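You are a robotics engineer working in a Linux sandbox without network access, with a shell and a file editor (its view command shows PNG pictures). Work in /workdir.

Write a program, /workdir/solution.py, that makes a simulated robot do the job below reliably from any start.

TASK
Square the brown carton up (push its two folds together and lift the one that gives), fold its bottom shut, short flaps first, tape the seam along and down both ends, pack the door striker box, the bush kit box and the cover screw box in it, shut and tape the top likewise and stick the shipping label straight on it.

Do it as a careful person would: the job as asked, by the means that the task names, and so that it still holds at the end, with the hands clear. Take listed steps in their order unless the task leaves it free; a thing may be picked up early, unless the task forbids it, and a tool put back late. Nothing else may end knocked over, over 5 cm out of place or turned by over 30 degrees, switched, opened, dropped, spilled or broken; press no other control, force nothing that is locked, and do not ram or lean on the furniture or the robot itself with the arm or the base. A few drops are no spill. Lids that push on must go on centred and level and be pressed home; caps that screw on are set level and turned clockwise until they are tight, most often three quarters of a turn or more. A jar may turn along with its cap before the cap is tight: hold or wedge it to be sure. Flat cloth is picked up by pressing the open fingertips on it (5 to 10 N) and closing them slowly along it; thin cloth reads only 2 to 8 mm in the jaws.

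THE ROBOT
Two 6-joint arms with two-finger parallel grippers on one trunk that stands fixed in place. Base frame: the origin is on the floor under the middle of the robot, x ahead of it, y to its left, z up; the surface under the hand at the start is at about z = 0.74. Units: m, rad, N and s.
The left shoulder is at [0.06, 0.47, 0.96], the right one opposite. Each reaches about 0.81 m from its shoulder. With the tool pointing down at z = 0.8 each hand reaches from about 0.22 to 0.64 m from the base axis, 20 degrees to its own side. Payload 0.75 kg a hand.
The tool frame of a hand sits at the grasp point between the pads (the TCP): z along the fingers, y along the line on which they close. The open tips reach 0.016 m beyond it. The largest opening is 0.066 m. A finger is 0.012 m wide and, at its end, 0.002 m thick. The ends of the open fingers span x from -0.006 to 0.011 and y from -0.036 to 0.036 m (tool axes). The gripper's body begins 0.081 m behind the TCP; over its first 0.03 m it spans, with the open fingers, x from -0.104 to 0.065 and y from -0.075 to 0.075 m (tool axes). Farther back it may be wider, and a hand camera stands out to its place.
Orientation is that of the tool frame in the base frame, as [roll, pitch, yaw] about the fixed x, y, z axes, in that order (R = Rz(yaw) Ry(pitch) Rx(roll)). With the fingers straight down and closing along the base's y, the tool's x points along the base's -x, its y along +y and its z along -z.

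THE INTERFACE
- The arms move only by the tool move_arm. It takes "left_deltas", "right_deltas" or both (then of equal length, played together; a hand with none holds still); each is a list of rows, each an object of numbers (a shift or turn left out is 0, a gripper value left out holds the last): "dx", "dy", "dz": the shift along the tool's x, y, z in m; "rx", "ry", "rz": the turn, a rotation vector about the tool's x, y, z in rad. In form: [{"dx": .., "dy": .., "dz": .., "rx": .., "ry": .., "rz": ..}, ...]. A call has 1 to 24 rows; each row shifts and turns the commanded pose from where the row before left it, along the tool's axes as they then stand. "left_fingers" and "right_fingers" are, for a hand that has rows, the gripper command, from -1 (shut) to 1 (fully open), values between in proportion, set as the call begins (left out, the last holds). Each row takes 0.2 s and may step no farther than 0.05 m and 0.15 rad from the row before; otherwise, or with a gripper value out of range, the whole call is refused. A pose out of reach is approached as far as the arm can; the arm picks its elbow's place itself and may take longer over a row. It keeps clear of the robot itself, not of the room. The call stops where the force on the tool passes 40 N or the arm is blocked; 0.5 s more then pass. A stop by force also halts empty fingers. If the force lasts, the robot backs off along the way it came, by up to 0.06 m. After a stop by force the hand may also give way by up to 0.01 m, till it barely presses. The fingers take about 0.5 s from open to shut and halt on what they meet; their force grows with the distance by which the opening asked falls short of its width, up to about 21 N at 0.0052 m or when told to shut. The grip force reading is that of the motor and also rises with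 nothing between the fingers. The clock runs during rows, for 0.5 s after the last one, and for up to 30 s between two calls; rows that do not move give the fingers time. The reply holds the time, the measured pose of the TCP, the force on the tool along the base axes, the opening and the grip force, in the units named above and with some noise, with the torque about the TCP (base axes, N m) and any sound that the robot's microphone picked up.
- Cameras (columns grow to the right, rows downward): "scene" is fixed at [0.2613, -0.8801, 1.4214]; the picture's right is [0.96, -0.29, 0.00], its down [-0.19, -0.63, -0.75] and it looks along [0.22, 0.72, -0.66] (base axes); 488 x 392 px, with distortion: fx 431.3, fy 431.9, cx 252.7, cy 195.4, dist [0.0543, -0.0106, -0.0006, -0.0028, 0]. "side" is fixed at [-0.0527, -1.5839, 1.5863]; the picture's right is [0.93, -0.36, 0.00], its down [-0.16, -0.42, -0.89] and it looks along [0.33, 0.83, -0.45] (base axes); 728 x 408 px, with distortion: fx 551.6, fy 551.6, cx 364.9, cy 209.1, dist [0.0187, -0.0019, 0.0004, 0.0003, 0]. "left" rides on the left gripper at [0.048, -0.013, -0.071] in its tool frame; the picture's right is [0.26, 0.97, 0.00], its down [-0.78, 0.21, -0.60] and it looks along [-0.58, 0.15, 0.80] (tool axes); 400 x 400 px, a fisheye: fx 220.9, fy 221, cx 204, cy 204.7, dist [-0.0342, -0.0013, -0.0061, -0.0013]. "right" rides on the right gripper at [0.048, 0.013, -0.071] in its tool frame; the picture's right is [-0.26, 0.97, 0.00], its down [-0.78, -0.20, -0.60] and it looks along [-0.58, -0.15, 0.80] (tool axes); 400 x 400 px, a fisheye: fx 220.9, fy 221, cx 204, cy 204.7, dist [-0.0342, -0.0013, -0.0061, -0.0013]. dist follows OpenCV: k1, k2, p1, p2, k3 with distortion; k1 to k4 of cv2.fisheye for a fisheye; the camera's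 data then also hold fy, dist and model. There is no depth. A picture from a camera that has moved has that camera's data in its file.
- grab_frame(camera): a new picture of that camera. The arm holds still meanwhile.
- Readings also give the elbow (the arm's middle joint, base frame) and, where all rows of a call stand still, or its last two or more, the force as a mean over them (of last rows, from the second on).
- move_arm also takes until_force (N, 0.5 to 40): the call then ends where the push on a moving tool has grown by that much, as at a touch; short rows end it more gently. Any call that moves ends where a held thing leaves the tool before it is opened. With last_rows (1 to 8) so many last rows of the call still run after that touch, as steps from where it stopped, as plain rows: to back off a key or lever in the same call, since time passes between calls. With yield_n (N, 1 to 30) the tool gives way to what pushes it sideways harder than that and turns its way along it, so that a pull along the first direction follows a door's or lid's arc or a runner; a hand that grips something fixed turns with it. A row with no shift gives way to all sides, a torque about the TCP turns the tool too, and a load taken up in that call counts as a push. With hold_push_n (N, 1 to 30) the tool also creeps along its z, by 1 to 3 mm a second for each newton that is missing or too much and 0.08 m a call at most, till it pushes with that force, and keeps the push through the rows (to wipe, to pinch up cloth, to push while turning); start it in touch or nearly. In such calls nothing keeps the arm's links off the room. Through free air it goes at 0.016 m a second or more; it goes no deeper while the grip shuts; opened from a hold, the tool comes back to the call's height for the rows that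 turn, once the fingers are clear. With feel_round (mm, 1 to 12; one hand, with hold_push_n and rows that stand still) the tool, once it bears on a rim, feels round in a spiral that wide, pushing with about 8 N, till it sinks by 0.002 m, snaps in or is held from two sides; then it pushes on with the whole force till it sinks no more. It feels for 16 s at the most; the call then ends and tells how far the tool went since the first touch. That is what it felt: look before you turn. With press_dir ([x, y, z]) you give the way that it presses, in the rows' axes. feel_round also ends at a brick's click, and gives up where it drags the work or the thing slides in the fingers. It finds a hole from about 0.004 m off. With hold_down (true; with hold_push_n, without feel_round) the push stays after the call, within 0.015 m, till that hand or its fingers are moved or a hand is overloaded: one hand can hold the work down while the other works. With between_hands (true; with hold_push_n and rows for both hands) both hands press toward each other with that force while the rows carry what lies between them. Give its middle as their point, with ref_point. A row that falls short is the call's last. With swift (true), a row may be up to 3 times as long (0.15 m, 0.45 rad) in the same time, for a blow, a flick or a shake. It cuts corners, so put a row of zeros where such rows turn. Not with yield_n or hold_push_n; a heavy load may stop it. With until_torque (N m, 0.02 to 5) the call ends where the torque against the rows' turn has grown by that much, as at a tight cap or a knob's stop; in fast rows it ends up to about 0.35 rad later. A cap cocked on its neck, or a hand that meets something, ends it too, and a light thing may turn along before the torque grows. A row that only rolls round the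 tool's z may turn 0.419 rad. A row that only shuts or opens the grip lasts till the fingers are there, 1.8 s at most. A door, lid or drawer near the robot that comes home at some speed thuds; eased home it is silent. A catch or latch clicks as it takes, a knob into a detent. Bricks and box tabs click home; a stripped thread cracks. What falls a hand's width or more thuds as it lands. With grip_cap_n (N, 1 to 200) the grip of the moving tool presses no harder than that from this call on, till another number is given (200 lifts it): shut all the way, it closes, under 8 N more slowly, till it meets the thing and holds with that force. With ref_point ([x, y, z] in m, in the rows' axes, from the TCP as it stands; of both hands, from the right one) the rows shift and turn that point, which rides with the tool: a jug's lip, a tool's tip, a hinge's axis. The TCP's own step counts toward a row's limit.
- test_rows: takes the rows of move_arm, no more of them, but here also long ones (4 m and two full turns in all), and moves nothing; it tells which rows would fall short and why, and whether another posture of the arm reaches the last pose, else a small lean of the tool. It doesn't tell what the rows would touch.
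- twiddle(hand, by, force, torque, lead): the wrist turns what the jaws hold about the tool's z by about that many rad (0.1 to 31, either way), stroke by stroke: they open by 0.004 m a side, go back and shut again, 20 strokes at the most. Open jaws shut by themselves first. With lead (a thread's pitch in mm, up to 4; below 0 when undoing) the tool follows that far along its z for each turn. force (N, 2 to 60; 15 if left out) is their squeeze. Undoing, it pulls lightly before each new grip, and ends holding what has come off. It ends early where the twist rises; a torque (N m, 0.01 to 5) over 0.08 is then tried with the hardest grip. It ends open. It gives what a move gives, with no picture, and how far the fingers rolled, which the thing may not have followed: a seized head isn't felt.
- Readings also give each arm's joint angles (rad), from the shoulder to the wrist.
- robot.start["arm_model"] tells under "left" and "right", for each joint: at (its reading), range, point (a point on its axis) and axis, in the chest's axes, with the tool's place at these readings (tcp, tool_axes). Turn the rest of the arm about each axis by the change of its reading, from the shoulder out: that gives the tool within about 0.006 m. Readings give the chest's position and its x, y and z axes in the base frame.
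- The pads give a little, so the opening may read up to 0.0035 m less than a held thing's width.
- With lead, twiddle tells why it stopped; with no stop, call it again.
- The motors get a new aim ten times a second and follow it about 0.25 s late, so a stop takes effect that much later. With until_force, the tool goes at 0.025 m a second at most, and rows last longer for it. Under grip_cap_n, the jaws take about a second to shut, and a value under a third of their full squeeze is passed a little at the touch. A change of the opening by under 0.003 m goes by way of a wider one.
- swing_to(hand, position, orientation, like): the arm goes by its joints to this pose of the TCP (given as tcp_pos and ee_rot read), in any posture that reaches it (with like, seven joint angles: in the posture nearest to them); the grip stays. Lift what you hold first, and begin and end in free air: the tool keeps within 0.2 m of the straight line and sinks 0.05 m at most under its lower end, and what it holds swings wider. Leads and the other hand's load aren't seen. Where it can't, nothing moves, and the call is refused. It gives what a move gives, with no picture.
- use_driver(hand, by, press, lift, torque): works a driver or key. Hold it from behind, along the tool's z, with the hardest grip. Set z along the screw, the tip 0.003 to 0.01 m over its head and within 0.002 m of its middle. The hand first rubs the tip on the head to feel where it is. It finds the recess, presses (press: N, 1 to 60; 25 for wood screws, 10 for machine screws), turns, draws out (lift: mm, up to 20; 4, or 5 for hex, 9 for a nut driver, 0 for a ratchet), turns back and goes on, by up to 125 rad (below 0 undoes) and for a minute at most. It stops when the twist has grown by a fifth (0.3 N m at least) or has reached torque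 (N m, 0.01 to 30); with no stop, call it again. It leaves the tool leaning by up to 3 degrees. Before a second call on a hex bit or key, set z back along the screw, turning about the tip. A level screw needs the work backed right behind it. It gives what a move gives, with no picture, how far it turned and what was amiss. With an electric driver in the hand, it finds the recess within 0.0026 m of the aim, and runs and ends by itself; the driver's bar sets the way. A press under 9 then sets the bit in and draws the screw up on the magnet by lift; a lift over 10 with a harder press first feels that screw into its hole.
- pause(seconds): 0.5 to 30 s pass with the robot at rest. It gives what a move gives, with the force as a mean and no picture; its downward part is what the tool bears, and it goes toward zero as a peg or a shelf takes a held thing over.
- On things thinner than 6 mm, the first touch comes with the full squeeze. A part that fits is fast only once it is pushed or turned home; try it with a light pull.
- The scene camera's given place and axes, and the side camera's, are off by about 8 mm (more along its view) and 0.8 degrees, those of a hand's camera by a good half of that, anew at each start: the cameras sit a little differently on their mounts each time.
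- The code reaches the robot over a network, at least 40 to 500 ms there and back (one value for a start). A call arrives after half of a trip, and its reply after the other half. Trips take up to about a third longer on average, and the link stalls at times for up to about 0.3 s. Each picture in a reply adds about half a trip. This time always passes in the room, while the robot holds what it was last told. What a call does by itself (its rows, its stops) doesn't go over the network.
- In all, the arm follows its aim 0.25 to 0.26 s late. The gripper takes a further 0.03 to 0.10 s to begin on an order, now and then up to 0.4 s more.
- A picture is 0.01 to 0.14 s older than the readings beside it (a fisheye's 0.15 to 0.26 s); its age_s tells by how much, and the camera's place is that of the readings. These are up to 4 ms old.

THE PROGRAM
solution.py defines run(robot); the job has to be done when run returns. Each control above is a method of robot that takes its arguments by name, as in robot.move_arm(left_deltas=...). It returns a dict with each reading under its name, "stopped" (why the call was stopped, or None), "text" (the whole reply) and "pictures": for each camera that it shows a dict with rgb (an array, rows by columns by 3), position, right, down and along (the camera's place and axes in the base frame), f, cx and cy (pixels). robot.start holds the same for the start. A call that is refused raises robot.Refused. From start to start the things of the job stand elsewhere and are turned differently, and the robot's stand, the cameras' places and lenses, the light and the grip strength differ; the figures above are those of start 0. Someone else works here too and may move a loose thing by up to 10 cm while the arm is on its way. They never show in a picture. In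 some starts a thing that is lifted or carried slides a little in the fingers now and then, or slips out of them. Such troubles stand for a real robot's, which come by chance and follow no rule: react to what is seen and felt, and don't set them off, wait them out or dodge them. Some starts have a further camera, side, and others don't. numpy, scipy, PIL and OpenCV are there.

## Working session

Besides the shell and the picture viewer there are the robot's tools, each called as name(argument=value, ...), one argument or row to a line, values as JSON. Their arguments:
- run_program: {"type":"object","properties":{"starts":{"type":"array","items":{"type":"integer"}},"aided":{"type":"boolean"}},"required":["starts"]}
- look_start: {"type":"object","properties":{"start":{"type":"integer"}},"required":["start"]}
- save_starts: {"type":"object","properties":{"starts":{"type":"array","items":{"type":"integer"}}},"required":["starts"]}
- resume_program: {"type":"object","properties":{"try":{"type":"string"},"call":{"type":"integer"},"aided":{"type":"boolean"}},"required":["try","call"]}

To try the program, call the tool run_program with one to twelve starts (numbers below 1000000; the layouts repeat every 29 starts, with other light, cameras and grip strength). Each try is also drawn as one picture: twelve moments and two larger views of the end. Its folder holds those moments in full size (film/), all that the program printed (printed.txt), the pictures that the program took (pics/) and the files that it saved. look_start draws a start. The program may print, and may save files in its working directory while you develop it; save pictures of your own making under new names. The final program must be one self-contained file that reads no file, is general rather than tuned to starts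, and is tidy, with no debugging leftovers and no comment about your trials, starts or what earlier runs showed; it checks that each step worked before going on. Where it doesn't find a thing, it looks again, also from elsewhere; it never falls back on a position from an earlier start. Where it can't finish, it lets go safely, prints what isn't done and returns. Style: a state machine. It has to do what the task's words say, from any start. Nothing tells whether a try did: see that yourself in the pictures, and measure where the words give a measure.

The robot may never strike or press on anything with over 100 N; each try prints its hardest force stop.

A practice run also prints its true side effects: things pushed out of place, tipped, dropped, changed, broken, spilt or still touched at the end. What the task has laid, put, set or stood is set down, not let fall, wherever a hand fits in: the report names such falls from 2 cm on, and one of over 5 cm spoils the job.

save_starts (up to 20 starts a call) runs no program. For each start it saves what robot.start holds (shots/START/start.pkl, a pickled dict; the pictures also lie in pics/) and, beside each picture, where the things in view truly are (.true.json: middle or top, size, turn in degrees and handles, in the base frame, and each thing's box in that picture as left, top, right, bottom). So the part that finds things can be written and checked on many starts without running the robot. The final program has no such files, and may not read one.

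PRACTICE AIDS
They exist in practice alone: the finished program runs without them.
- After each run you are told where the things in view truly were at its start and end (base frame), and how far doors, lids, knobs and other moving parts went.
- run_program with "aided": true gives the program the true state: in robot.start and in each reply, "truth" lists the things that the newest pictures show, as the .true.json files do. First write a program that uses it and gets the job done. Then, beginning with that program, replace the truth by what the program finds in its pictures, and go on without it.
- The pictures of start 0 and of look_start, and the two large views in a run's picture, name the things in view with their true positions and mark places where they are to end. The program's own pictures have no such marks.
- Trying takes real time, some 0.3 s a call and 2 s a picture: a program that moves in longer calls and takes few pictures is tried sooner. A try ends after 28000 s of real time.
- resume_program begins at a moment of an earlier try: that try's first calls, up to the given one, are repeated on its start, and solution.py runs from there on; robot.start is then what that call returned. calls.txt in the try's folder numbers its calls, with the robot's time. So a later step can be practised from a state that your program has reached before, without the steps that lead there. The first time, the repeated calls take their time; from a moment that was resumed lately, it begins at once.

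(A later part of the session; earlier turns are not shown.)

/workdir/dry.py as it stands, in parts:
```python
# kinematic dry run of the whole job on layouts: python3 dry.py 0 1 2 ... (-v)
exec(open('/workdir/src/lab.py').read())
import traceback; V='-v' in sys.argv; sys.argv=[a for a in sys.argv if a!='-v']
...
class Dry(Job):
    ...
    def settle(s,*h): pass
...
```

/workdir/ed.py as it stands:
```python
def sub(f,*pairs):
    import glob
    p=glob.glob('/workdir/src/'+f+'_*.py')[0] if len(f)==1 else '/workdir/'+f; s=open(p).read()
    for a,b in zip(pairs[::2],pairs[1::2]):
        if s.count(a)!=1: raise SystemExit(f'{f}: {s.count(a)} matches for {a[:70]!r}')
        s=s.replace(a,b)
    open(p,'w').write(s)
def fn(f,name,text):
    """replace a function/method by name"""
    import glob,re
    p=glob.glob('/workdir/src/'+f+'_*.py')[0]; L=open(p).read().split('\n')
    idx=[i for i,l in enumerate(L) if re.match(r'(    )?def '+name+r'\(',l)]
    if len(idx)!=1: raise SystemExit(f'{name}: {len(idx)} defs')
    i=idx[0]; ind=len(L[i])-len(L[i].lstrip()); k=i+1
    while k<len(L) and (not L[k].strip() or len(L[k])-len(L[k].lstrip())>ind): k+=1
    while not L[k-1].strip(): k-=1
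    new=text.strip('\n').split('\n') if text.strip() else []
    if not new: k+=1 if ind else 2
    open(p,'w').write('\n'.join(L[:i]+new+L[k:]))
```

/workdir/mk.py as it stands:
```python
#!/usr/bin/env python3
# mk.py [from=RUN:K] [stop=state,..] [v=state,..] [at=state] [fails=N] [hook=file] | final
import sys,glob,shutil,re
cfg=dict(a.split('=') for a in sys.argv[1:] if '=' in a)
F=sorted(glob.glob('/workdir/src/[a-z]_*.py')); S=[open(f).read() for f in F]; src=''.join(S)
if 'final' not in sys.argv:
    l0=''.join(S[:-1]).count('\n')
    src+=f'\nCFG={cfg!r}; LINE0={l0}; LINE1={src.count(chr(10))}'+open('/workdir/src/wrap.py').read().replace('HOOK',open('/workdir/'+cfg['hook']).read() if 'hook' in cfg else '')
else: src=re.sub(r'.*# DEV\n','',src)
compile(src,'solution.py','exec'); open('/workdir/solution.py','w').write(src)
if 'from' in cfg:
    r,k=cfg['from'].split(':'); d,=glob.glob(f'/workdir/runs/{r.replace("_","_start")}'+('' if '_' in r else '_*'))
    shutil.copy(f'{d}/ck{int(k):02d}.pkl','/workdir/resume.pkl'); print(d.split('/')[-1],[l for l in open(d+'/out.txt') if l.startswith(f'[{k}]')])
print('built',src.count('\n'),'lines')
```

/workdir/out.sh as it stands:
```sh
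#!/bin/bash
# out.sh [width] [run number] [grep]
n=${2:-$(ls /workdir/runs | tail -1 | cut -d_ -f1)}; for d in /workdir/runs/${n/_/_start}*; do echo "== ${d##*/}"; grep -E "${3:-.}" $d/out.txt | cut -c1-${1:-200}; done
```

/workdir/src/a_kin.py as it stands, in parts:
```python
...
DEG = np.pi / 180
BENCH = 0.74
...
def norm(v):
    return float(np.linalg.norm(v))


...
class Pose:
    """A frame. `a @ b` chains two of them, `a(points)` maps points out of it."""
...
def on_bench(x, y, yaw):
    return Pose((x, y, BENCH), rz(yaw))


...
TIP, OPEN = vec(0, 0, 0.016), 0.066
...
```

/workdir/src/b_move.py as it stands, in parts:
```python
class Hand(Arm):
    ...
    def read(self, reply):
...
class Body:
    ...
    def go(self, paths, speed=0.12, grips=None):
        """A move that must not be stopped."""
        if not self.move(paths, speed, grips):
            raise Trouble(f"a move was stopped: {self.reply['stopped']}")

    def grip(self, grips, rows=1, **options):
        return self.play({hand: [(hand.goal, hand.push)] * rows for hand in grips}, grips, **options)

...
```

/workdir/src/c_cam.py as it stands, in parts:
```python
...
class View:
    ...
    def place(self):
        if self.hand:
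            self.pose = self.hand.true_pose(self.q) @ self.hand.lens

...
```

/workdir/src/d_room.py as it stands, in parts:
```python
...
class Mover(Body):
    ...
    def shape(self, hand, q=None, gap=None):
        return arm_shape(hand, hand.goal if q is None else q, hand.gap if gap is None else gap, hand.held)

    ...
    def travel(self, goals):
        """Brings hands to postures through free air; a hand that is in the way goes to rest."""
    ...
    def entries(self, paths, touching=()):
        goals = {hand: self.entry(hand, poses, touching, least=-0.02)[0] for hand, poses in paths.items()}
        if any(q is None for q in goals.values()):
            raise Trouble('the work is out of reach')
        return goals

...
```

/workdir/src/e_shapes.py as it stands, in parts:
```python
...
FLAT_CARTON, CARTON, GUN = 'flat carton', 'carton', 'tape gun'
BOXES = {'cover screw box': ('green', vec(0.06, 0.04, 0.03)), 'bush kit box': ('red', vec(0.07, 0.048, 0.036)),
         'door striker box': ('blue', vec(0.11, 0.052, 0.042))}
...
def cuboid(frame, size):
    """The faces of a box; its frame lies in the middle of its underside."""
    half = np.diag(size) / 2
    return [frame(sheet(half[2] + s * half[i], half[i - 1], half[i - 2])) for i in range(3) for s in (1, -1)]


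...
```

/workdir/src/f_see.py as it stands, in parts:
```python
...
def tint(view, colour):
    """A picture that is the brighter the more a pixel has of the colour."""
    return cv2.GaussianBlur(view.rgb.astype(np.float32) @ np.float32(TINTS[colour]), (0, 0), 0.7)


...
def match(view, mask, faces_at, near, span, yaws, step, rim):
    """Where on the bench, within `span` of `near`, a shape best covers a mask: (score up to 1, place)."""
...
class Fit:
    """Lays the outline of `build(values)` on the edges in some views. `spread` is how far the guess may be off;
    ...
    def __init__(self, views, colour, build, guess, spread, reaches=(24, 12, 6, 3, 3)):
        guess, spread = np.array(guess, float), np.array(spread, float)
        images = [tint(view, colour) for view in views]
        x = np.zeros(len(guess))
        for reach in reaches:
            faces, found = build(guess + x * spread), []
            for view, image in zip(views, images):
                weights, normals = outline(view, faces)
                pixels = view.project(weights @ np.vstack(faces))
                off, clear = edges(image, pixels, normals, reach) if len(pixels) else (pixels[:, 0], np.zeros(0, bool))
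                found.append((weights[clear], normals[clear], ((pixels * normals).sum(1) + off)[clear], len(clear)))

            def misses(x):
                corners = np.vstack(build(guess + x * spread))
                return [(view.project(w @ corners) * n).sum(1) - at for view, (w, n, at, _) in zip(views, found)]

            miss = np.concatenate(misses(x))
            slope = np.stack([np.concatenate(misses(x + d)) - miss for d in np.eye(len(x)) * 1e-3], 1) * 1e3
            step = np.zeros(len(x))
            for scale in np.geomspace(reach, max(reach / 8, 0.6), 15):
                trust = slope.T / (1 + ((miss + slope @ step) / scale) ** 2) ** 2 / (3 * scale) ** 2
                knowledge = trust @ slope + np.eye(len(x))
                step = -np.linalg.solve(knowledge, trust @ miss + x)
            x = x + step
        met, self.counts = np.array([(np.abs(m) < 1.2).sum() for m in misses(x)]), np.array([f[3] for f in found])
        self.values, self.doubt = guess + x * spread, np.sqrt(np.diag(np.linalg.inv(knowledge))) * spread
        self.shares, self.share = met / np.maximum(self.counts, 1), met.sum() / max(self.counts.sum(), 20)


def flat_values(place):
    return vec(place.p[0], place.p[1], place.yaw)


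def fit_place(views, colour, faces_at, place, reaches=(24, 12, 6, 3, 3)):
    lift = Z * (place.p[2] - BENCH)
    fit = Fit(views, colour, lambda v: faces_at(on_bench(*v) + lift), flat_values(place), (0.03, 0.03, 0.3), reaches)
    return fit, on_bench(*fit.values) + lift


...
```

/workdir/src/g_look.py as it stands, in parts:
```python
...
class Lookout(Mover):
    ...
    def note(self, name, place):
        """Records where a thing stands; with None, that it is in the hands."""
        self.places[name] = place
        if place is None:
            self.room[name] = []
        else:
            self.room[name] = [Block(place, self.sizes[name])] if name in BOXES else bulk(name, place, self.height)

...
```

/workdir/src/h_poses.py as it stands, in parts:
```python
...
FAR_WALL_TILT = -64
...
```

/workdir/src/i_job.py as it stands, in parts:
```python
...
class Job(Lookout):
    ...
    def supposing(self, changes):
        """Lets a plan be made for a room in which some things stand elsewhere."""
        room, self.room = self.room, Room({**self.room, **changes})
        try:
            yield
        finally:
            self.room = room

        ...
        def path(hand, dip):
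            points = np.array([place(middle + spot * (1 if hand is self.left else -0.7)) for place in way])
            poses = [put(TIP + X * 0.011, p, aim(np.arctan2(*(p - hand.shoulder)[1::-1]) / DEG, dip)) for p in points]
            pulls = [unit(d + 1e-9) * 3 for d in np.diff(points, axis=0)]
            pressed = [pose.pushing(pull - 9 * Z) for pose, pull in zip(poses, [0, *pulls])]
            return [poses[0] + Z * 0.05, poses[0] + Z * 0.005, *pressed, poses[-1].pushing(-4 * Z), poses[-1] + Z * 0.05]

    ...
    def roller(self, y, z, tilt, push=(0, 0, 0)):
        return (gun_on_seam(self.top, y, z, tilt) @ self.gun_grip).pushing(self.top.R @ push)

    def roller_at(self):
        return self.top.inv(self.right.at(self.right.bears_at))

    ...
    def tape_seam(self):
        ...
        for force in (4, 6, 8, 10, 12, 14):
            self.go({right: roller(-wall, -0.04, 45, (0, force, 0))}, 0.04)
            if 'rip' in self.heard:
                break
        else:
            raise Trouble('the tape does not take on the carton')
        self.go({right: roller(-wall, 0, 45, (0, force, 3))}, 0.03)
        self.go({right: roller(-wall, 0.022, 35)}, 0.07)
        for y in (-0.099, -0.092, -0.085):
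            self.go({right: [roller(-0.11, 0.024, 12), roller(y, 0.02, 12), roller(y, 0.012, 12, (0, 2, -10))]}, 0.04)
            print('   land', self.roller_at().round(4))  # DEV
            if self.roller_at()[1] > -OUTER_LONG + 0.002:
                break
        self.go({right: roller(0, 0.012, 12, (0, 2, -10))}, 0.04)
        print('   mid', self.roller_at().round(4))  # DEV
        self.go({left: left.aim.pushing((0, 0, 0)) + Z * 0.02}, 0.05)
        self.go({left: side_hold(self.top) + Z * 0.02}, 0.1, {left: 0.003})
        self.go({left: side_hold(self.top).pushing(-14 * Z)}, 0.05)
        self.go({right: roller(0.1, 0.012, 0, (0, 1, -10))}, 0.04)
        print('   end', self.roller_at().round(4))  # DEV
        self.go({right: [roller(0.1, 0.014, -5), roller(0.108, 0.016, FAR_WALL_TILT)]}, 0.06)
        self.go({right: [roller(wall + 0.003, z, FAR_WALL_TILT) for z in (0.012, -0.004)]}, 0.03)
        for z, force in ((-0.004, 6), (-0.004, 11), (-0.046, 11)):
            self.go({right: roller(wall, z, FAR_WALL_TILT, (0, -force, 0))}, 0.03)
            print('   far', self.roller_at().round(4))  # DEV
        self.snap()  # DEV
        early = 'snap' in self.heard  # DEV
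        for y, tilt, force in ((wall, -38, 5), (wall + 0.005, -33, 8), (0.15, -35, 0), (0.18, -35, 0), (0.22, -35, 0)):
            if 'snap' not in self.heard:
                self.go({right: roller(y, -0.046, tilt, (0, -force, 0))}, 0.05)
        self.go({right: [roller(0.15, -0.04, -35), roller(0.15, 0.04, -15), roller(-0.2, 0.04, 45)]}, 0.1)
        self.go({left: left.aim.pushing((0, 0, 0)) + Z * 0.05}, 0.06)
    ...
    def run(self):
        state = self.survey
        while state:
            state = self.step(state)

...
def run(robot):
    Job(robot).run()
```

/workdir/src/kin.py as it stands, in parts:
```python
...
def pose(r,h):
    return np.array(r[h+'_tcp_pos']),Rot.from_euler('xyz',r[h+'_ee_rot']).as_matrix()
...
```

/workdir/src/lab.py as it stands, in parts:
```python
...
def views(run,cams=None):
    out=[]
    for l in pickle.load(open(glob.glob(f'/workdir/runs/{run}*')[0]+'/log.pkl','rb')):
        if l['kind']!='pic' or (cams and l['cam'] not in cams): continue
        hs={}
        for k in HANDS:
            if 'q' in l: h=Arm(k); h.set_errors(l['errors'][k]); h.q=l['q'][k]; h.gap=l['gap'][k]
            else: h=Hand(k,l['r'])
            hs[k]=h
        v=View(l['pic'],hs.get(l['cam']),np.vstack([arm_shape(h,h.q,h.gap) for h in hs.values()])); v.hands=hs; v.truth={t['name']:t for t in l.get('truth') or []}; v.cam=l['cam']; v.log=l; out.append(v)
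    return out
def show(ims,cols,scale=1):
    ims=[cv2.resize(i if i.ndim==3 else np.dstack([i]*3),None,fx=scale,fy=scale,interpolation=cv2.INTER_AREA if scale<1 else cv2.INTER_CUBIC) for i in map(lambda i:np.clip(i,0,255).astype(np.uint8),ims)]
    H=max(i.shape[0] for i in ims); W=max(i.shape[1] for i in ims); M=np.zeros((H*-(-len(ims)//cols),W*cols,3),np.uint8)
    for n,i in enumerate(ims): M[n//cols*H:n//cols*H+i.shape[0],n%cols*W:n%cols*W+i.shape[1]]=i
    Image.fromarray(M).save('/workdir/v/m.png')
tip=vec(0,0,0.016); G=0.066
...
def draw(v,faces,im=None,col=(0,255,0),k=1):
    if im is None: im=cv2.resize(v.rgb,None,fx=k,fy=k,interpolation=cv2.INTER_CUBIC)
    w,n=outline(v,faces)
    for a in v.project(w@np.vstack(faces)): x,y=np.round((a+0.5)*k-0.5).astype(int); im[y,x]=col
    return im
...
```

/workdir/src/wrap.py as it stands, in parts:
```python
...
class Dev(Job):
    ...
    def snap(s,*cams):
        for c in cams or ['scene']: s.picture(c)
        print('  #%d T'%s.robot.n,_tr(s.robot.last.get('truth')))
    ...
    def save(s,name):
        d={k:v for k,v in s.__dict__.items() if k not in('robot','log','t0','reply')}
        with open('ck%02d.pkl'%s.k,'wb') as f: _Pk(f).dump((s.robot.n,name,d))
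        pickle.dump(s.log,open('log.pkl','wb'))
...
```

```bash
cd /workdir; ./out.sh 170
```

```text
== 069_start18
[10] tape_seam #206 t440 r0
  #207 L462 r(531,-336,995)e(1,0,-1)F(4,0,-8)g21.7
  #208 L465 r(531,-336,995)e(0,1,-1)F(7,-3,-8)g21.7
  #209 L465 r(531,-336,995)e(0,2,-1)F(5,-3,-7)g21.7
  #210 L465 r(531,-336,995)e(-1,4,0)F(5,-4,-6)g21.7
  #211 L465 r(531,-336,995)e(-1,4,0)F(6,-4,-7)g21.7 heard: rip
  #212 L470 r(531,-336,1035)e(-3,8,1)F(1,-3,-9)g22.0 heard: rip
  #213 L471 r(519,-316,1083)e(1,-2,-1)F(1,0,-8)g22.0
  #214 L473 r(472,-237,1117)e(0,1,1)F(1,0,5)g21.7 heard: rip
   land [-0.0013 -0.0992  0.0125]
  #215 L477 r(421,-152,1117)e(-1,2,0)F(-1,-3,2)g21.7 heard: rip, rip
   mid [-0.0004  0.002   0.0117]
  #216 L479 l(335,-25,957)e(1,2,-2)F(1,0,-3)g65.8
  #217 L480 l(411,-31,951)e(0,0,1)F(-7,6,0)g2.4
  #218 L481 l(411,-31,931)e(0,1,4)F(4,-4,14)g2.4
  #219 L482 r(349,-31,1128)e(2,0,-1)F(-1,-4,0)g21.7 heard: rip, rip, rip
   end [0.0013 0.0982 0.0109]
  #220 L484 r(245,144,1051)e(2,1,4)F(0,-8,-4)g21.7 heard: rip
  #221 L485 r(235,161,1031)e(2,1,6)F(0,1,-2)g21.7
  #222 L487 r(236,158,1031)e(4,0,6)F(-2,13,-3)g21.7 heard: rip
   far [0.0051 0.1223 0.0016]
  #223 L487 r(236,158,1031)e(11,-3,7)F(-3,12,-2)g21.7
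   far [0.0085 0.1162 0.0035]
  #224 L487 r(236,158,989)e(8,1,29)F(-3,10,9)g22.4
   far [ 0.015   0.1175 -0.0114]
  #225 T yaw-58 tilt90 bbf=90.3 fbf=90.2 in[0.382,-0.099,0.911] lbf=90 lw=87.8 rbf=90 rw=87.8
  #226 L493 r(271,100,1048)e(14,-4,-1)F(1,8,-5)g21.7 heard: snap
  #227 L494 r(569,-400,1075)e(-98,167,32)F(0,0,-2)g21.7
  #228 L494 r(569,-400,1075)e(0,-2,-1)F(-5,1,-3)g21.7
  #229 L495 l(411,-31,981)e(3,3,2)F(-2,3,-2)g2.4
early False  rip rip rip rip, rip rip, rip, rip rip rip snap
[11] put_gun_back #229 t499 r61
  #242 carton True (382,-104) 33.1 op92 (91,90,90,90) | T yaw-57 tilt90 bbf=90.2 fbf=90.2 ftf=1.2 in[0.386,-0.101,0.911] lbf=89.9 lw=87.8 rbf=89.9 rw=87.8
[12] turn_over #242 t526 r82
  #243 L315 l(379,64,1032)e(1,1,1)F(4,-3,0)g66.1 r(406,-269,1004)e(0,1,2)F(-1,-1,-3)g65.8
  #244 L316 l(354,52,1121)e(1,1,0)F(4,-4,2)g66.1
  #245 L316 l(284,47,901)e(1,0,-1)F(0,-1,2)g66.1
  #246 L316 r(480,-256,901)e(-1,0,0)F(-6,-1,1)g65.8
  #247 L317 l(300,22,861)e(-2,1,0)F(-2,3,2)g66.1 r(464,-231,861)e(0,-1,0)F(2,-1,2)g65.8
  #248 L318 l(300,22,861)e(1,0,-1)F(-2,2,2)g66.1
  #249 L319 l(370,192,870)e(-4,-63,34)F(1,4,1)g66.1 r(370,-192,870)e(-1,61,36)F(1,-4,3)g65.8
  #250 L319 l(370,192,870)e(7,-59,45)F(5,2,-3)g66.1 r(370,-192,870)e(1,61,43)F(2,-2,-3)g65.8
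  #251 L319 l(370,192,870)e(1,-1,-1)F(4,-2,-2)g66.1 r(370,-192,870)e(0,0,0)F(4,2,-2)g65.8
[13] pack #251 t557 r104
  #252 L523 l(292,172,1005)e(1,1,1)F(3,-3,0)g66.1
  #255 L523 r(293,-167,998)e(1,-1,0)F(4,2,1)g65.8
  #258 carton True (368,1) -1.2 op88 (1,1,0,0) | T yaw-91 tilt90 bbf=90.1 ftf=1.2 in[0.372,0.005,0.748] lbf=89.8 lw=87.8 rbf=89.8 rw=87.8
  #259 L524 r(135,-667,1107)e(0,2,2)F(0,0,-2)g65.8
  #260 L192 l(292,172,1005)e(-1,2,0)F(2,-2,0)g66.1
  #261 L192 l(315,329,829)e(114,-142,222)F(1,0,1)g66.1
  #262 L192 l(315,329,829)e(0,3,-1)F(1,1,1)g66.1
  #264 measure cover screw box False (316,330) 48 err (-4,0)-1.3
  #265 L194 l(275,309,880)e(0,1,0)F(2,-3,0)g66.1
  #267 measure cover screw box True (316,330) 48 err (-4,0)-0.9
  #268 L192 l(275,309,880)e(-1,2,0)F(2,-2,-2)g66.1
  #269 L192 l(315,329,829)e(0,-1,-1)F(-2,3,2)g66.1
  #271 measure cover screw box False (316,330) 48 err (-4,0)-0.9
  #272 L194 l(275,310,880)e(0,1,0)F(2,-3,-1)g66.1
  #274 measure cover screw box True (316,330) 48 err (-4,0)-0.7
  #275 L192 l(275,310,880)e(-1,1,0)F(3,-3,-1)g66.1
  #276 L192 l(315,329,829)e(-2,-1,-1)F(-2,3,1)g66.1
  #278 measure cover screw box False (316,330) 48 err (-4,0)-0.7
  #279 L194 l(275,310,880)e(-1,2,0)F(3,-2,-1)g66.1
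  #281 measure cover screw box True (316,330) 48 err (-4,0)-1.2
  #282 L192 l(275,310,880)e(-1,3,0)F(3,-3,-1)g66.1
  #283 L192 l(315,329,829)e(-1,1,-1)F(-4,2,2)g66.1
  #285 measure cover screw box False (316,330) 48 err (-4,0)-1.2
  #286 L194 l(275,310,880)e(0,2,0)F(3,-3,-1)g66.1
  #288 measure cover screw box True (316,330) 48 err (-4,0)-0.9
  #289 L192 l(275,310,880)e(-1,2,0)F(1,-2,-1)g66.1
  #290 L192 l(315,329,829)e(-3,-1,-2)F(-2,2,1)g66.1
  #292 measure cover screw box False (316,330) 48 err (-4,0)-0.9
  #293 L194 l(275,309,880)e(0,1,1)F(3,-2,-1)g66.1
  #295 measure cover screw box True (316,330) 47 err (-4,0)-1.6
Traceback (most recent call last):
  File "solution.py", line 1911, in step
    return super().step(state)
  File "solution.py", line 1837, in step
    return state()
  File "solution.py", line 1809, in pack
    grip = self.pick(left, name, packing_grips)
  File "solution.py", line 1482, in pick
    raise Trouble(f'the {name} does not keep its place')
<run_path>.Trouble: the cover screw box does not keep its place
  #297 T yaw-91 tilt90 bbf=90.1 fbf=90.1 ftf=1.2 in[0.372,0.005,0.748] lbf=89.8 lw=87.8 rbf=89.8
[14] end #297
END t644 r170
```

```bash
cd /workdir; cat > pv.py <<'E'
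#!/usr/bin/env python3
# pv.py RUN COLS SCALE n[:x0,y0,x1,y1] ... | a-b | state[:cam] : shows logged pictures by call number
import sys,glob,pickle,numpy as np,cv2,re
from PIL import Image
r=sys.argv[1]; d,=glob.glob(f'/workdir/runs/{r.replace("_","_start")}'+('' if '_' in r else '_*')); L=pickle.load(open(d+'/log.pkl','rb')); ims=[]; k=float(sys.argv[3])
for a in sys.argv[4:]:
    a,_,c=a.partition(':')
    if re.match(r'\d',a): lo,hi=map(int,(a.split('-')*2)[:2]); S=[l for l in L if lo<=l['n']<=hi]
    else: S=[l for l in L if l['state']==a]
    if c.isalpha(): S=[l for l in S if l['cam']==c]; c=''
    for l in S:
        im=l['pic']['rgb']
        if c: x0,y0,x1,y1=map(int,c.split(',')); im=im[y0:y1,x0:x1]
        z=k*400/im.shape[1]; im=cv2.resize(np.ascontiguousarray(im),None,fx=z,fy=z,interpolation=cv2.INTER_CUBIC if z>1 else cv2.INTER_AREA)
        cv2.putText(im,f"{l['n']} {l['cam']}",(2,12),0,0.45,(255,255,0)); ims.append(im)
cols=min(int(sys.argv[2]),len(ims)); H=max(i.shape[0] for i in ims); W=max(i.shape[1] for i in ims); M=np.zeros((H*-(-len(ims)//cols),W*cols,3),np.uint8)
for n,i in enumerate(ims): M[n//cols*H:n//cols*H+i.shape[0],n%cols*W:n%cols*W+i.shape[1]]=i
Image.fromarray(M).save('/workdir/v/m.png')
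E
chmod +x pv.py; ./pv.py 069 3 1.1 236-257 264 267
```

```text
(no output)
```

View /workdir/v/m.png

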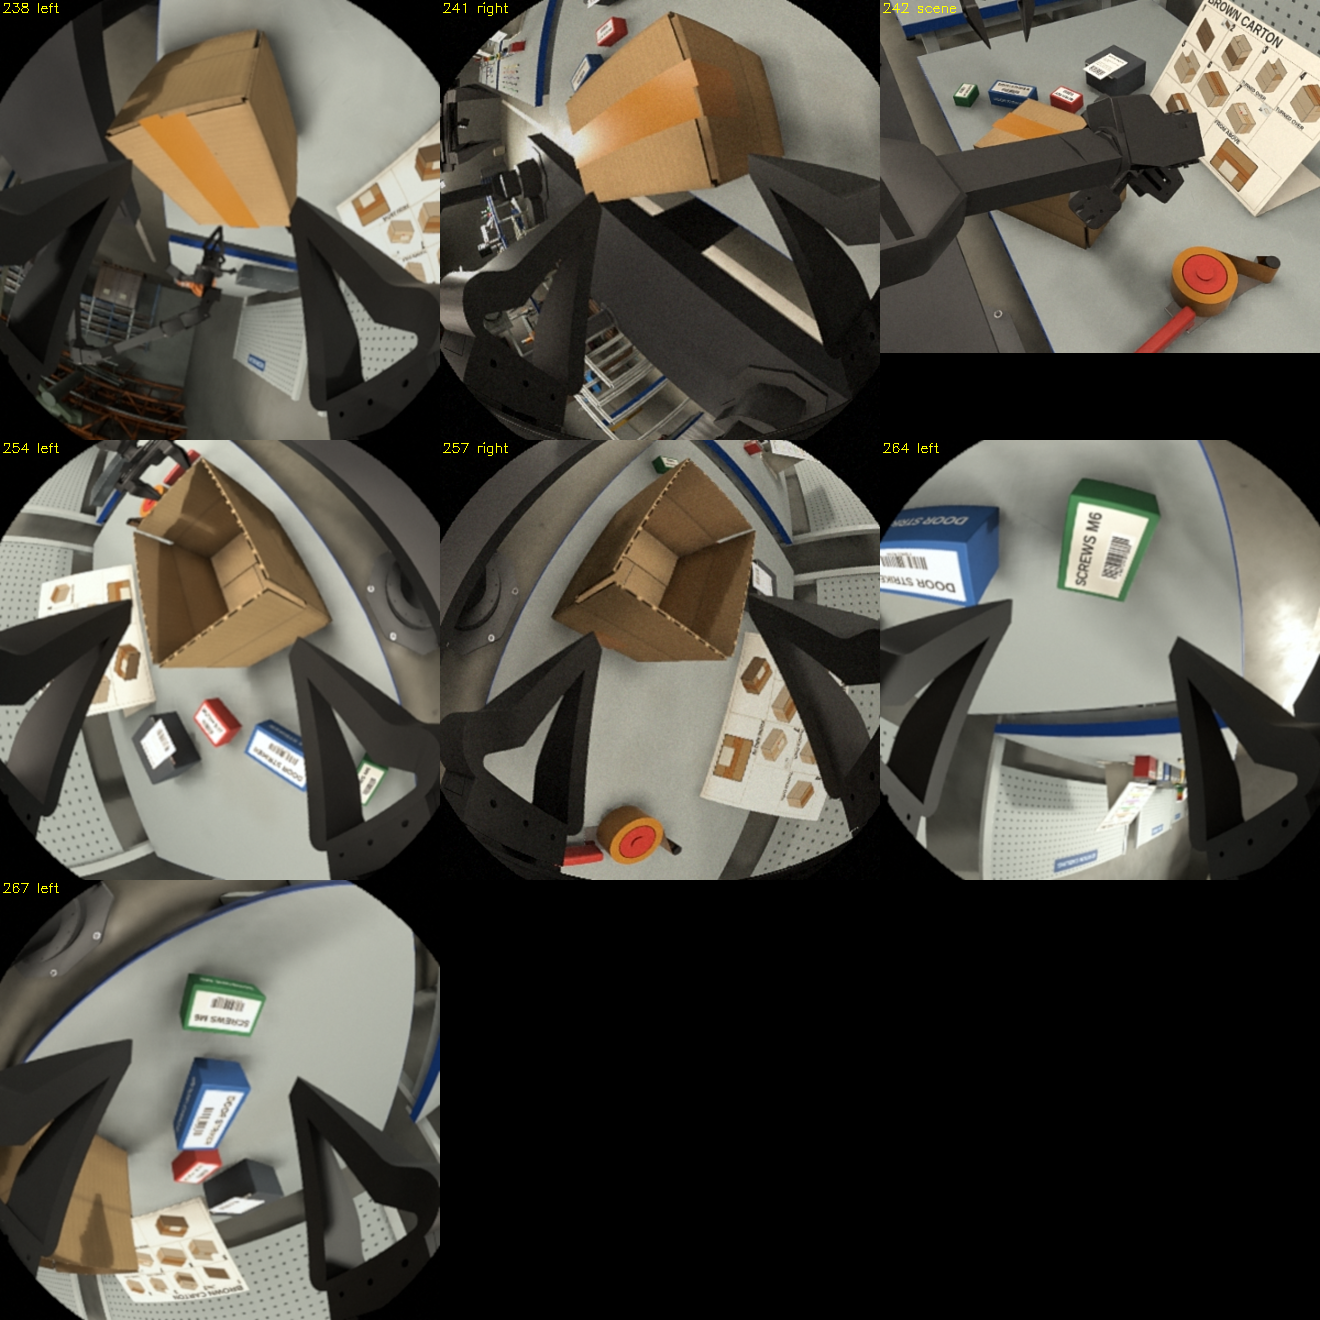

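```bash
cd /workdir; export OMP_NUM_THREADS=1 OPENBLAS_NUM_THREADS=1; python3 - <<'E'
from ed import *
sub('src/lab.py',"glob.glob(f'/workdir/runs/{run}*')[0]","sorted(glob.glob('/workdir/runs/'+(run.replace('_','_start') if '_' in run and 'start' not in run else run+'*')))[0]","v.cam=l['cam'];","v.cam=l['cam']; v.n=l.get('n'); v.pose=Pose(*l['mount']) if 'mount' in l else v.pose;")
E
cat > /tmp/t.py <<'E'
exec(open('/workdir/src/lab.py').read())
V={v.n:v for v in views('069')}; ims=[]
for n in (264,267):
    v=V[n]; size=BOXES['cover screw box'][1]; g=on_bench(0.316,0.33,48*DEG)
    f,p=fit_place([v],'green',lambda p:cuboid(p,size),g); print(f.share,f.doubt,f.values,f.counts)
    im=draw(v,cuboid(g,size),k=3,col=(255,0,0)); ims.append(draw(v,cuboid(p,size),im,k=3,col=(255,0,255))[60:480,460:800])
    ims.append(cv2.resize(tint(v,'green')*3+60,None,fx=3,fy=3)[60:480,460:800])
show(ims,4)
E
python3 /tmp/t.py
```

```text
0.5043478260869565 [0.00024022 0.00021657 0.00842428] [0.31576027 0.32970655 0.82675878] [230]
0.8508771929824561 [0.00028854 0.00027155 0.01417822] [0.31603082 0.33025123 0.83463139] [228]
```

View /workdir/v/m.png

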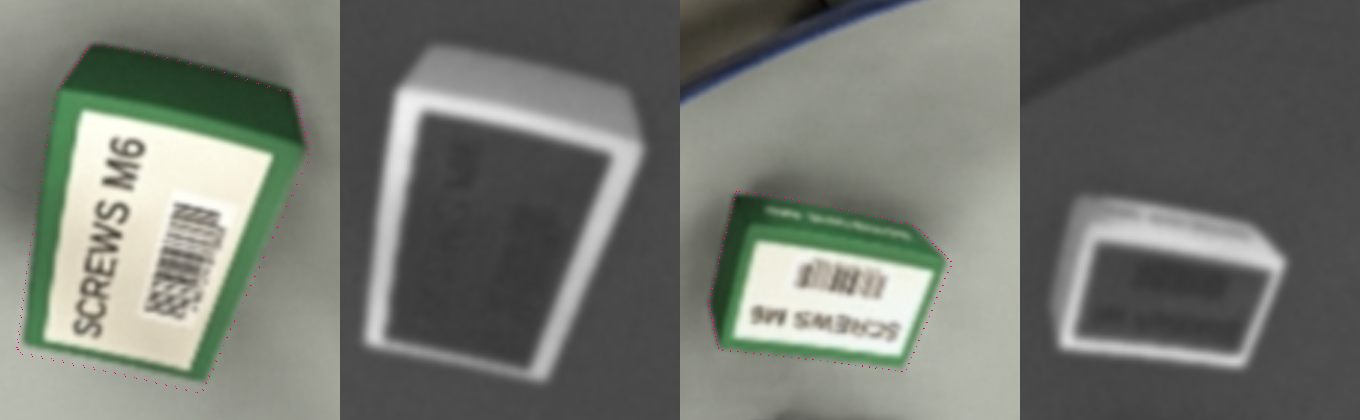

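```bash
cd /workdir; export OMP_NUM_THREADS=1 OPENBLAS_NUM_THREADS=1; python3 - <<'E'
from ed import *
sub('f',"""        met, self.counts = np.array([(np.abs(m) < 1.2).sum() for m in misses(x)]), np.array([f[3] for f in found])
""","""        slack = [0.8 + 0.0006 * view.f[0] / norm(np.vstack(faces).mean(0) - view.pose.p) for view in views]
        met, self.counts = np.array([(np.abs(m) < s).sum() for m, s in zip(misses(x), slack)]), np.array([f[3] for f in found])
""")
fn('f','fit_place','''
def fit_place(views, colour, faces_at, place):
    lift = Z * (place.p[2] - BENCH)
    fit = Fit(views, colour, lambda v: faces_at(on_bench(*v[:3]) + lift + Z * v[3]), [*flat_values(place), 0], (0.03, 0.03, 0.3, 0.0006))
    return fit, on_bench(*fit.values[:3]) + lift
''')
sub('i',"""        self.go({right: [roller(wall + 0.003, z, FAR_WALL_TILT) for z in (0.012, -0.004)]}, 0.03)
        for z, force in ((-0.004, 6), (-0.004, 11), (-0.046, 11)):
""","""        self.go({right: [roller(wall + 0.003, z, FAR_WALL_TILT) for z in (0.012, -0.01)]}, 0.03)
        self.settle(right)
        print('   round', self.roller_at().round(4))  # DEV
        for z, force in ((-0.01, 6), (-0.012, 10), (-0.03, 10), (-0.048, 10)):
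""","(-0.099, -0.092, -0.085)","(-0.101, -0.094, -0.087)","roller(0.1, 0.012, 0, (0, 1, -10))","roller(0.103, 0.012, 0, (0, 1, -10))","roller(0.1, 0.014, -5)","roller(0.103, 0.014, -5)")
E
python3 /tmp/t.py; ./mk.py from=067:10 v=pack stop=fold_short_flaps
```

```text
0.7844827586206896 [0.00024598 0.0002506  0.00945344 0.0005446 ] [ 0.31597705  0.32990404  0.83271618 -0.00042859] [232]
0.9736842105263158 [0.00038295 0.0002681  0.01380679 0.00054234] [ 0.31612941  0.33016216  0.84151685 -0.00045929] [228]
067_start18 ['[10] tape_seam #206 t440 r179\n']
built 1930 lines
```

resume_program(
  try="067_start18",
  call=206,
  aided=true,
)

```text
start 18: the program ran to its end; ended at 579 s after 62 calls; force stops 0; side effects: none; picture: runs/070_start18/film.png
truly, at the start (base frame, m): brown carton middle [0.393, -0.068, 0.742], turned -86.0 degrees; door striker box middle [0.352, 0.178, 0.761], turned -72.0 degrees; brown carton inside top [0.348, -0.072, 0.818], turned -86.0 degrees; bush kit box middle [0.536, 0.183, 0.758], turned 117.0 degrees; cover screw box middle [0.32, 0.33, 0.755], turned -131.0 degrees; shipping label middle [0.656, 0.194, 0.815], turned -73.0 degrees; brown carton front bottom flap middle [0.304, -0.075, 0.742], turned to 0.0 degrees (shut 90.0, open 0.0); brown carton left bottom flap middle [0.305, -0.04, 0.748], turned to 0.0 degrees (shut 90.0, open 0.0); brown carton left wall middle [0.39, -0.033, 0.748], turned to 2.0 degrees (shut 90.0, open 0.0); brown carton back bottom flap middle [0.315, -0.224, 0.751], turned to 0.0 degrees (shut 90.0, open 0.0); brown carton back wall middle [0.404, -0.218, 0.751], turned to 178.0 degrees (shut 90.0, open 0.0); brown carton right bottom flap middle [0.321, -0.259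, 0.744], turned to -0.0 degrees (shut 90.0, open 0.0); brown carton right wall middle [0.406, -0.253, 0.744], turned to 2.0 degrees (shut 90.0, open 0.0); brown carton left top flap middle [0.475, -0.027, 0.748], turned to 0.0 degrees (shut 90.0, open 0.0); brown carton front top flap middle [0.481, -0.062, 0.742], turned to 0.0 degrees (shut 90.0, open 0.0); brown carton back top flap middle [0.492, -0.211, 0.751], turned to 0.0 degrees (shut 90.0, open 0.0)
truly, at the end (base frame, m): brown carton middle [0.37, 0.005, 0.895], turned -90.0 degrees; door striker box middle [0.424, 0.262, 0.761], turned -45.0 degrees; bush kit box middle [0.536, 0.183, 0.758], turned 117.0 degrees; cover screw box middle [0.32, 0.33, 0.755], turned -131.0 degrees; shipping label middle [0.656, 0.194, 0.815], turned -73.0 degrees; brown carton right top flap middle [0.286, -0.11, 0.819], turned to -0.0 degrees (shut 90.0, open 0.0); brown carton left top flap middle [0.284, 0.113, 0.818], turned to 0.0 degrees (shut 90.0, open 0.0); brown carton front top flap middle [0.281, 0.004, 0.895], turned to 1.1 degrees (shut 90.0, open 0.0); brown carton right wall middle [0.371, -0.11, 0.819], turned to 87.7 degrees (shut 90.0, open 0.0); brown carton left wall middle [0.369, 0.114, 0.818], turned to 87.7 degrees (shut 90.0, open 0.0); brown carton front bottom flap middle [0.421, 0.005, 0.857], turned to 90.1 degrees (shut 90.0, open 0.0); brown carton back top flap middle [0.281, -0.001, 0.743], turned to 1.3 degrees (shut 90.0, open 0.0); brown carton back wall middle [0.37, -0.001, 0.742], turned to 92.3 degrees (shut 90.0, open 0.0); red tape gun middle [0.483, -0.419, 0.769], turned 12.0 degrees
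truly, parts that move: brown carton front bottom flap turns from 90 (shut) to 0 (open) degrees: 0 at the start, 0 to 90.3 on the way, 90.1 at the end; brown carton left bottom flap turns from 90 (shut) to 0 (open) degrees: 0 at the start, 0 to 90 on the way, 89.8 at the end; brown carton left wall turns from 90 (shut) to 0 (open) degrees: 2 at the start, 2 to 87.8 on the way, 87.7 at the end; brown carton back bottom flap turns from 90 (shut) to 0 (open) degrees: 0 at the start, 0 to 90.3 on the way, 90.1 at the end; brown carton back wall turns from 90 (shut) to 0 (open) degrees: 178 at the start, 92.3 to 178 on the way, 92.3 at the end; brown carton right bottom flap turns from 90 (shut) to 0 (open) degrees: -0 at the start, -0 to 90 on the way, 89.8 at the end; brown carton right wall turns from 90 (shut) to 0 (open) degrees: 2 at the start, 2 to 87.8 on the way, 87.7 at the end; brown carton left top flap turns from 90 (shut) to 0 (open) degrees: 0 at the start, 0 to 0 on the way, 0 at the end
```

```bash
cd /workdir; ./out.sh 170 | grep -vE 'L(192|52[56]) '
```

```text
== 070_start18
[10] tape_seam #206 t440 r0
  #210 L465 r(531,-336,995)e(-1,3,0)F(6,-4,-6)g21.7 heard: rip
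  #211 L470 r(531,-336,1035)e(-2,6,2)F(1,-3,-10)g22.0 heard: rip
  #213 L473 r(473,-238,1117)e(0,2,1)F(0,0,4)g21.7 heard: rip
   land [-0.0004 -0.1013  0.0118]
  #214 L477 r(421,-152,1117)e(0,2,-1)F(-1,-4,1)g21.7 heard: rip, rip
   mid [-0.0014  0.0008  0.0113]
  #218 L482 r(348,-29,1128)e(1,1,-1)F(0,-6,1)g21.7 heard: rip, rip, rip
   end [0.0005 0.1023 0.0106]
  #219 L484 r(245,144,1051)e(3,1,5)F(1,-9,-4)g21.7 heard: rip
   round [-0.002   0.1285 -0.0123]
  #223 L489 r(236,158,1025)e(-3,-1,-9)F(-2,13,-6)g21.7 heard: rip
   far [-0.0034  0.1243 -0.0171]
  #224 L489 r(236,158,1023)e(7,-4,-6)F(-2,5,-4)g22.7 heard: rip
   far [ 0.0014  0.117  -0.0163]
  #225 L489 r(236,158,1005)e(8,-4,-1)F(-2,4,-2)g22.4 heard: rip
   far [ 0.0025  0.1161 -0.0295]
   far [ 0.0027  0.1161 -0.0486]
  #227 T yaw-59 tilt90 bbf=90.3 fbf=90.2 in[0.377,-0.091,0.911] lbf=90 lw=87.8 rbf=90 rw=87.7
  #228 L495 r(271,100,1048)e(8,-3,-7)F(0,9,-6)g22.7 heard: snap
early False  rip rip rip rip, rip rip, rip, rip rip rip rip rip snap
[11] put_gun_back #231 t501 r61
  #244 carton True (374,-92) 30.4 op92 (90,90,90,90) | T yaw-59 tilt90 bbf=90.3 fbf=90.2 ftf=1.1 in[0.378,-0.089,0.911] lbf=90 lw=87.7 rbf=90 rw=87.7
[12] turn_over #244 t528 r84
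[13] pack #254 t560 r105
  #261 carton False (370,0) 0.0 op88 (0,0,0,0) | T yaw-90 tilt180 bbf=90.1 btf=1.3 fbf=90.1 ftf=1.1 in[0.415,0.005,0.819] lbf=89.8 lw=87.7 rw=87.7
  #266 carton False (370,0) 0.0 op88 (0,0,0,0) | T yaw-90 tilt180 bbf=90.1 btf=1.3 fbf=90.1 ftf=1.1 in[0.415,0.005,0.819] lbf=89.8 lw=87.7 rw=87.7
Traceback (most recent call last):
  File "solution.py", line 1914, in step
    return super().step(state)
  File "solution.py", line 1840, in step
    return state()
  File "solution.py", line 1810, in pack
    carton = self.sight_carton((0, 0, 0, 0))
  File "solution.py", line 1135, in sight_carton
    raise Trouble('the carton does not stand as it should')
<run_path>.Trouble: the carton does not stand as it should
  #268 T yaw-90 tilt180 btf=1.3 fbf=90.1 ftf=1.1 lw=87.7 rw=87.7
[14] end #268
END t575 r121
```

```bash
cd /workdir; cat > hook.py <<'E'
def clamp_along(s,paths,end):
    with s.supposing({CARTON: []}): goals = s.entries(paths)
    s.grip({hand: OPEN for hand in s.both}); s.travel(goals)
    s.go({hand: path[1] for hand, path in paths.items()}); s.settle(*s.both)
    n=len(paths[s.left])
    for i in range(2,n-2,2):
        s.go({hand: path[i:i+2] for hand, path in paths.items()}, 0.07); s.snap('side'); print(s.left.q.round(2),s.right.q.round(2),s.robot.T['brown carton']['centre'])
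    s.note(CARTON,end)
Dev.clamp_along=clamp_along
E
./mk.py from=070:12 v=turn_over stop=pack hook=hook.py;  ./pv.py 070 3 1 240 243
```

```text
070_start18 ['[12] turn_over #244 t528 r84\n']
built 1939 lines
```

View /workdir/v/m.png

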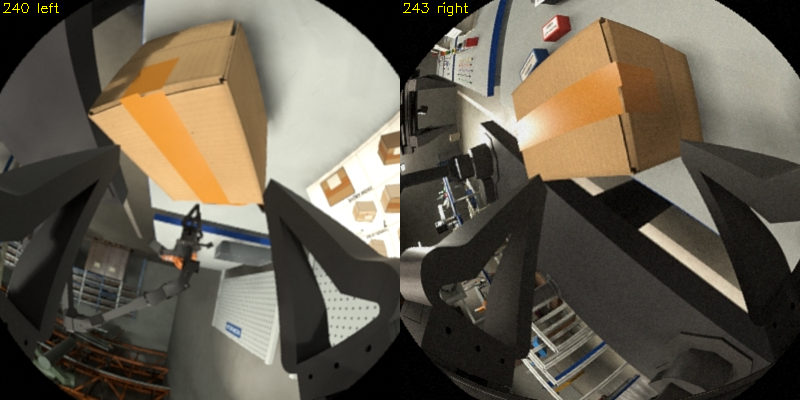

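resume_program(
  try="070_start18",
  call=244,
  aided=true,
)

```text
start 18: the program ran to its end; ended at 575 s after 29 calls; force stops 0; side effects: none; picture: runs/071_start18/film.png
truly, at the start (base frame, m): brown carton middle [0.393, -0.068, 0.742], turned -86.0 degrees; door striker box middle [0.352, 0.178, 0.761], turned -72.0 degrees; brown carton inside top [0.348, -0.072, 0.818], turned -86.0 degrees; bush kit box middle [0.536, 0.183, 0.758], turned 117.0 degrees; cover screw box middle [0.32, 0.33, 0.755], turned -131.0 degrees; shipping label middle [0.656, 0.194, 0.815], turned -73.0 degrees; brown carton front bottom flap middle [0.304, -0.075, 0.742], turned to 0.0 degrees (shut 90.0, open 0.0); brown carton left bottom flap middle [0.305, -0.04, 0.748], turned to 0.0 degrees (shut 90.0, open 0.0); brown carton left wall middle [0.39, -0.033, 0.748], turned to 2.0 degrees (shut 90.0, open 0.0); brown carton back bottom flap middle [0.315, -0.224, 0.751], turned to 0.0 degrees (shut 90.0, open 0.0); brown carton back wall middle [0.404, -0.218, 0.751], turned to 178.0 degrees (shut 90.0, open 0.0); brown carton right bottom flap middle [0.321, -0.259, 0.744], turned to -0.0 degrees (shut 90.0, open 0.0); brown carton right wall middle [0.406, -0.253, 0.744], turned to 2.0 degrees (shut 90.0, open 0.0); brown carton left top flap middle [0.475, -0.027, 0.748], turned to 0.0 degrees (shut 90.0, open 0.0); brown carton front top flap middle [0.481, -0.062, 0.742], turned to 0.0 degrees (shut 90.0, open 0.0); brown carton back top flap middle [0.492, -0.211, 0.751], turned to 0.0 degrees (shut 90.0, open 0.0)
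truly, at the end (base frame, m): brown carton middle [0.451, 0.002, 0.792], turned -91.0 degrees; door striker box middle [0.424, 0.262, 0.761], turned -45.0 degrees; bush kit box middle [0.536, 0.183, 0.758], turned 117.0 degrees; cover screw box middle [0.32, 0.33, 0.755], turned -131.0 degrees; shipping label middle [0.656, 0.194, 0.815], turned -73.0 degrees; brown carton right wall middle [0.372, -0.111, 0.792], turned to 87.8 degrees (shut 90.0, open 0.0); brown carton left wall middle [0.377, 0.113, 0.792], turned to 87.8 degrees (shut 90.0, open 0.0); brown carton right top flap middle [0.372, -0.111, 0.877], turned to -0.0 degrees (shut 90.0, open 0.0); brown carton left top flap middle [0.377, 0.113, 0.877], turned to 0.0 degrees (shut 90.0, open 0.0); brown carton right bottom flap middle [0.372, -0.073, 0.745], turned to 89.8 degrees (shut 90.0, open 0.0); brown carton left bottom flap middle [0.378, 0.074, 0.745], turned to 89.8 degrees (shut 90.0, open 0.0); brown carton back wall middle [0.298, 0.0, 0.792], turned to 92.2 degrees (shut 90.0, open 0.0); brown carton back bottom flap middle [0.336, -0.001, 0.742], turned to 90.0 degrees (shut 90.0, open 0.0); brown carton front bottom flap middle [0.413, 0.003, 0.742], turned to 90.1 degrees (shut 90.0, open 0.0); brown carton front top flap middle [0.451, 0.002, 0.881], turned to 1.0 degrees (shut 90.0, open 0.0); brown carton back top flap middle [0.298, 0.0, 0.881], turned to -0.2 degrees (shut 90.0, open 0.0)
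truly, parts that move: brown carton front bottom flap turns from 90 (shut) to 0 (open) degrees: 0 at the start, 0 to 90.3 on the way, 90.1 at the end; brown carton left bottom flap turns from 90 (shut) to 0 (open) degrees: 0 at the start, 0 to 90 on the way, 89.8 at the end; brown carton left wall turns from 90 (shut) to 0 (open) degrees: 2 at the start, 2 to 87.8 on the way, 87.8 at the end; brown carton back bottom flap turns from 90 (shut) to 0 (open) degrees: 0 at the start, 0 to 90.3 on the way, 90 at the end; brown carton back wall turns from 90 (shut) to 0 (open) degrees: 178 at the start, 92.2 to 178 on the way, 92.2 at the end; brown carton right bottom flap turns from 90 (shut) to 0 (open) degrees: -0 at the start, -0 to 90 on the way, 89.8 at the end; brown carton right wall turns from 90 (shut) to 0 (open) degrees: 2 at the start, 2 to 87.8 on the way, 87.8 at the end; brown carton left top flap turns from 90 (shut) to 0 (open) degrees: 0 at the start, 0 to 0 on the way, 0 at the end
```

```bash
cd /workdir; ./out.sh 130 | sed 's/ [a-z]*[fw]=[-0-9.]*//g'; ./pv.py 071 4 0.8 turn_over:200,0,600,300
```

```text
== 071_start18
[12] turn_over #244 t529 r0
  #245 L519 l(379,64,1032)e(2,1,-1)F(4,-4,0)g66.1 r(406,-269,1004)e(-2,-1,0)F(0,0,-2)g65.8
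  #246 L519 l(285,64,1025)e(0,1,0)F(1,-4,-1)g66.1
  #247 L519 l(283,63,901)e(-1,0,-1)F(0,-1,1)g66.1
  #248 L519 r(466,-248,901)e(0,1,0)F(-7,0,1)g65.8
  #249 L519 l(298,37,861)e(-2,-1,-1)F(-2,2,2)g66.1 r(450,-222,861)e(0,0,0)F(2,0,2)g65.8
  #250 L519 l(298,37,861)e(1,-1,0)F(-2,1,1)g66.1
  #251 L519 l(298,37,861)e(2,0,-1)F(0,0,0)g66.1
  #252 L519 l(308,20,861)e(0,1,1)F(-5,8,4)g66.1 r(440,-205,861)e(0,1,-1)F(7,-2,-2)g65.8
  #253 T yaw-59 tilt90 in[0.378,-0.089,0.911]
[ 1.09  0.43  2.18  0.07 -0.63 -0.05] [ 0.23  0.77  1.48 -2.08 -1.54  0.88] [0.312, -0.128, 0.866]
  #254 L519 l(370,130,912)e(-5,-1,-1)F(-4,4,1)g66.1 r(370,-130,912)e(0,0,0)F(6,-1,-2)g65.8
  #255 T yaw-88 tilt91 in[0.373,0.004,0.962]
[ 0.49  0.32  2.12 -1.52 -0.96  0.78] [ 0.47  0.33  2.1  -1.52 -0.97  0.85] [0.296, 0.0, 0.918]
  #256 L519 l(368,130,909)e(-3,0,-2)F(0,3,2)g66.1 r(368,-130,909)e(0,0,0)F(2,-2,2)g65.8
  #257 T yaw-88 tilt61 in[0.346,0.003,0.954]
[ 0.49  0.38  2.25 -1.13 -1.1  -0.07] [ 0.48  0.39  2.23 -1.12 -1.1  -0.  ] [0.301, 0.001, 0.877]
  #258 L519 l(369,130,906)e(-2,0,-1)F(-4,6,1)g66.1 r(369,-130,906)e(0,0,-1)F(-3,-6,3)g65.8
  #259 T yaw-89 tilt31 in[0.326,0.004,0.934]
[ 0.46  0.51  2.21 -1.1  -1.33 -0.69] [ 0.45  0.53  2.19 -1.09 -1.34 -0.63] [0.326, 0.002, 0.845]
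  #260 L519 l(371,130,905)e(1,1,-2)F(-3,5,1)g66.1 r(371,-130,905)e(-1,0,0)F(-3,-5,3)g65.8
  #261 T yaw-91 tilt2 in[0.319,0.005,0.906]
[ 0.41  0.6   2.07 -1.28 -1.44 -1.13] [ 0.4   0.61  2.06 -1.28 -1.45 -1.07] [0.363, 0.002, 0.829]
  #262 L519 l(374,132,907)e(1,1,-1)F(0,5,-4)g66.1 r(374,-132,907)e(-2,1,0)F(-1,-6,-3)g65.8
  #263 T yaw-91 tilt29 in[0.326,0.005,0.879]
[ 0.39  0.57  1.96 -1.52 -1.39 -1.47] [ 0.39  0.58  1.95 -1.51 -1.4  -1.41] [0.402, 0.003, 0.833]
  #264 L519 l(374,133,912)e(1,1,0)F(5,2,-3)g66.1 r(374,-133,912)e(-2,1,0)F(5,-3,-2)g65.8
  #265 T yaw-91 tilt60 in[0.347,0.005,0.858]
[ 0.41  0.44  1.95 -1.7  -1.2  -1.78] [ 0.41  0.45  1.93 -1.7  -1.21 -1.72] [0.436, 0.003, 0.858]
  #266 L519 l(370,132,920)e(2,0,1)F(5,1,-3)g66.1 r(370,-132,920)e(-2,2,0)F(4,-1,-1)g65.8
  #267 T yaw-91 tilt88 in[0.373,0.004,0.85]
[ 0.57  0.22  1.99 -2.09 -0.78 -1.75] [ 0.57  0.23  1.97 -2.09 -0.79 -1.69] [0.451, 0.002, 0.892]
  #268 L519 l(370,132,820)e(-1,-1,1)F(1,3,2)g66.1 r(370,-132,820)e(-2,1,0)F(2,-3,3)g65.8
  #269 T yaw-91 tilt90
[ 0.59  0.44  2.03 -1.86 -0.65 -2.06] [ 0.58  0.45  2.02 -1.87 -0.65 -2.  ] [0.451, 0.002, 0.792]
  #270 L519 l(370,157,820)e(1,0,0)F(4,-2,-3)g66.1 r(370,-157,820)e(0,1,-1)F(3,2,-3)g65.8
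  #271 T yaw-91 tilt90
[ 0.53  0.42  2.08 -1.87 -0.67 -2.12] [ 0.52  0.43  2.07 -1.87 -0.68 -2.06] [0.451, 0.002, 0.792]
[13] pack #271 t573 r42
  #273 T yaw-91 tilt90
END t573 r44
```

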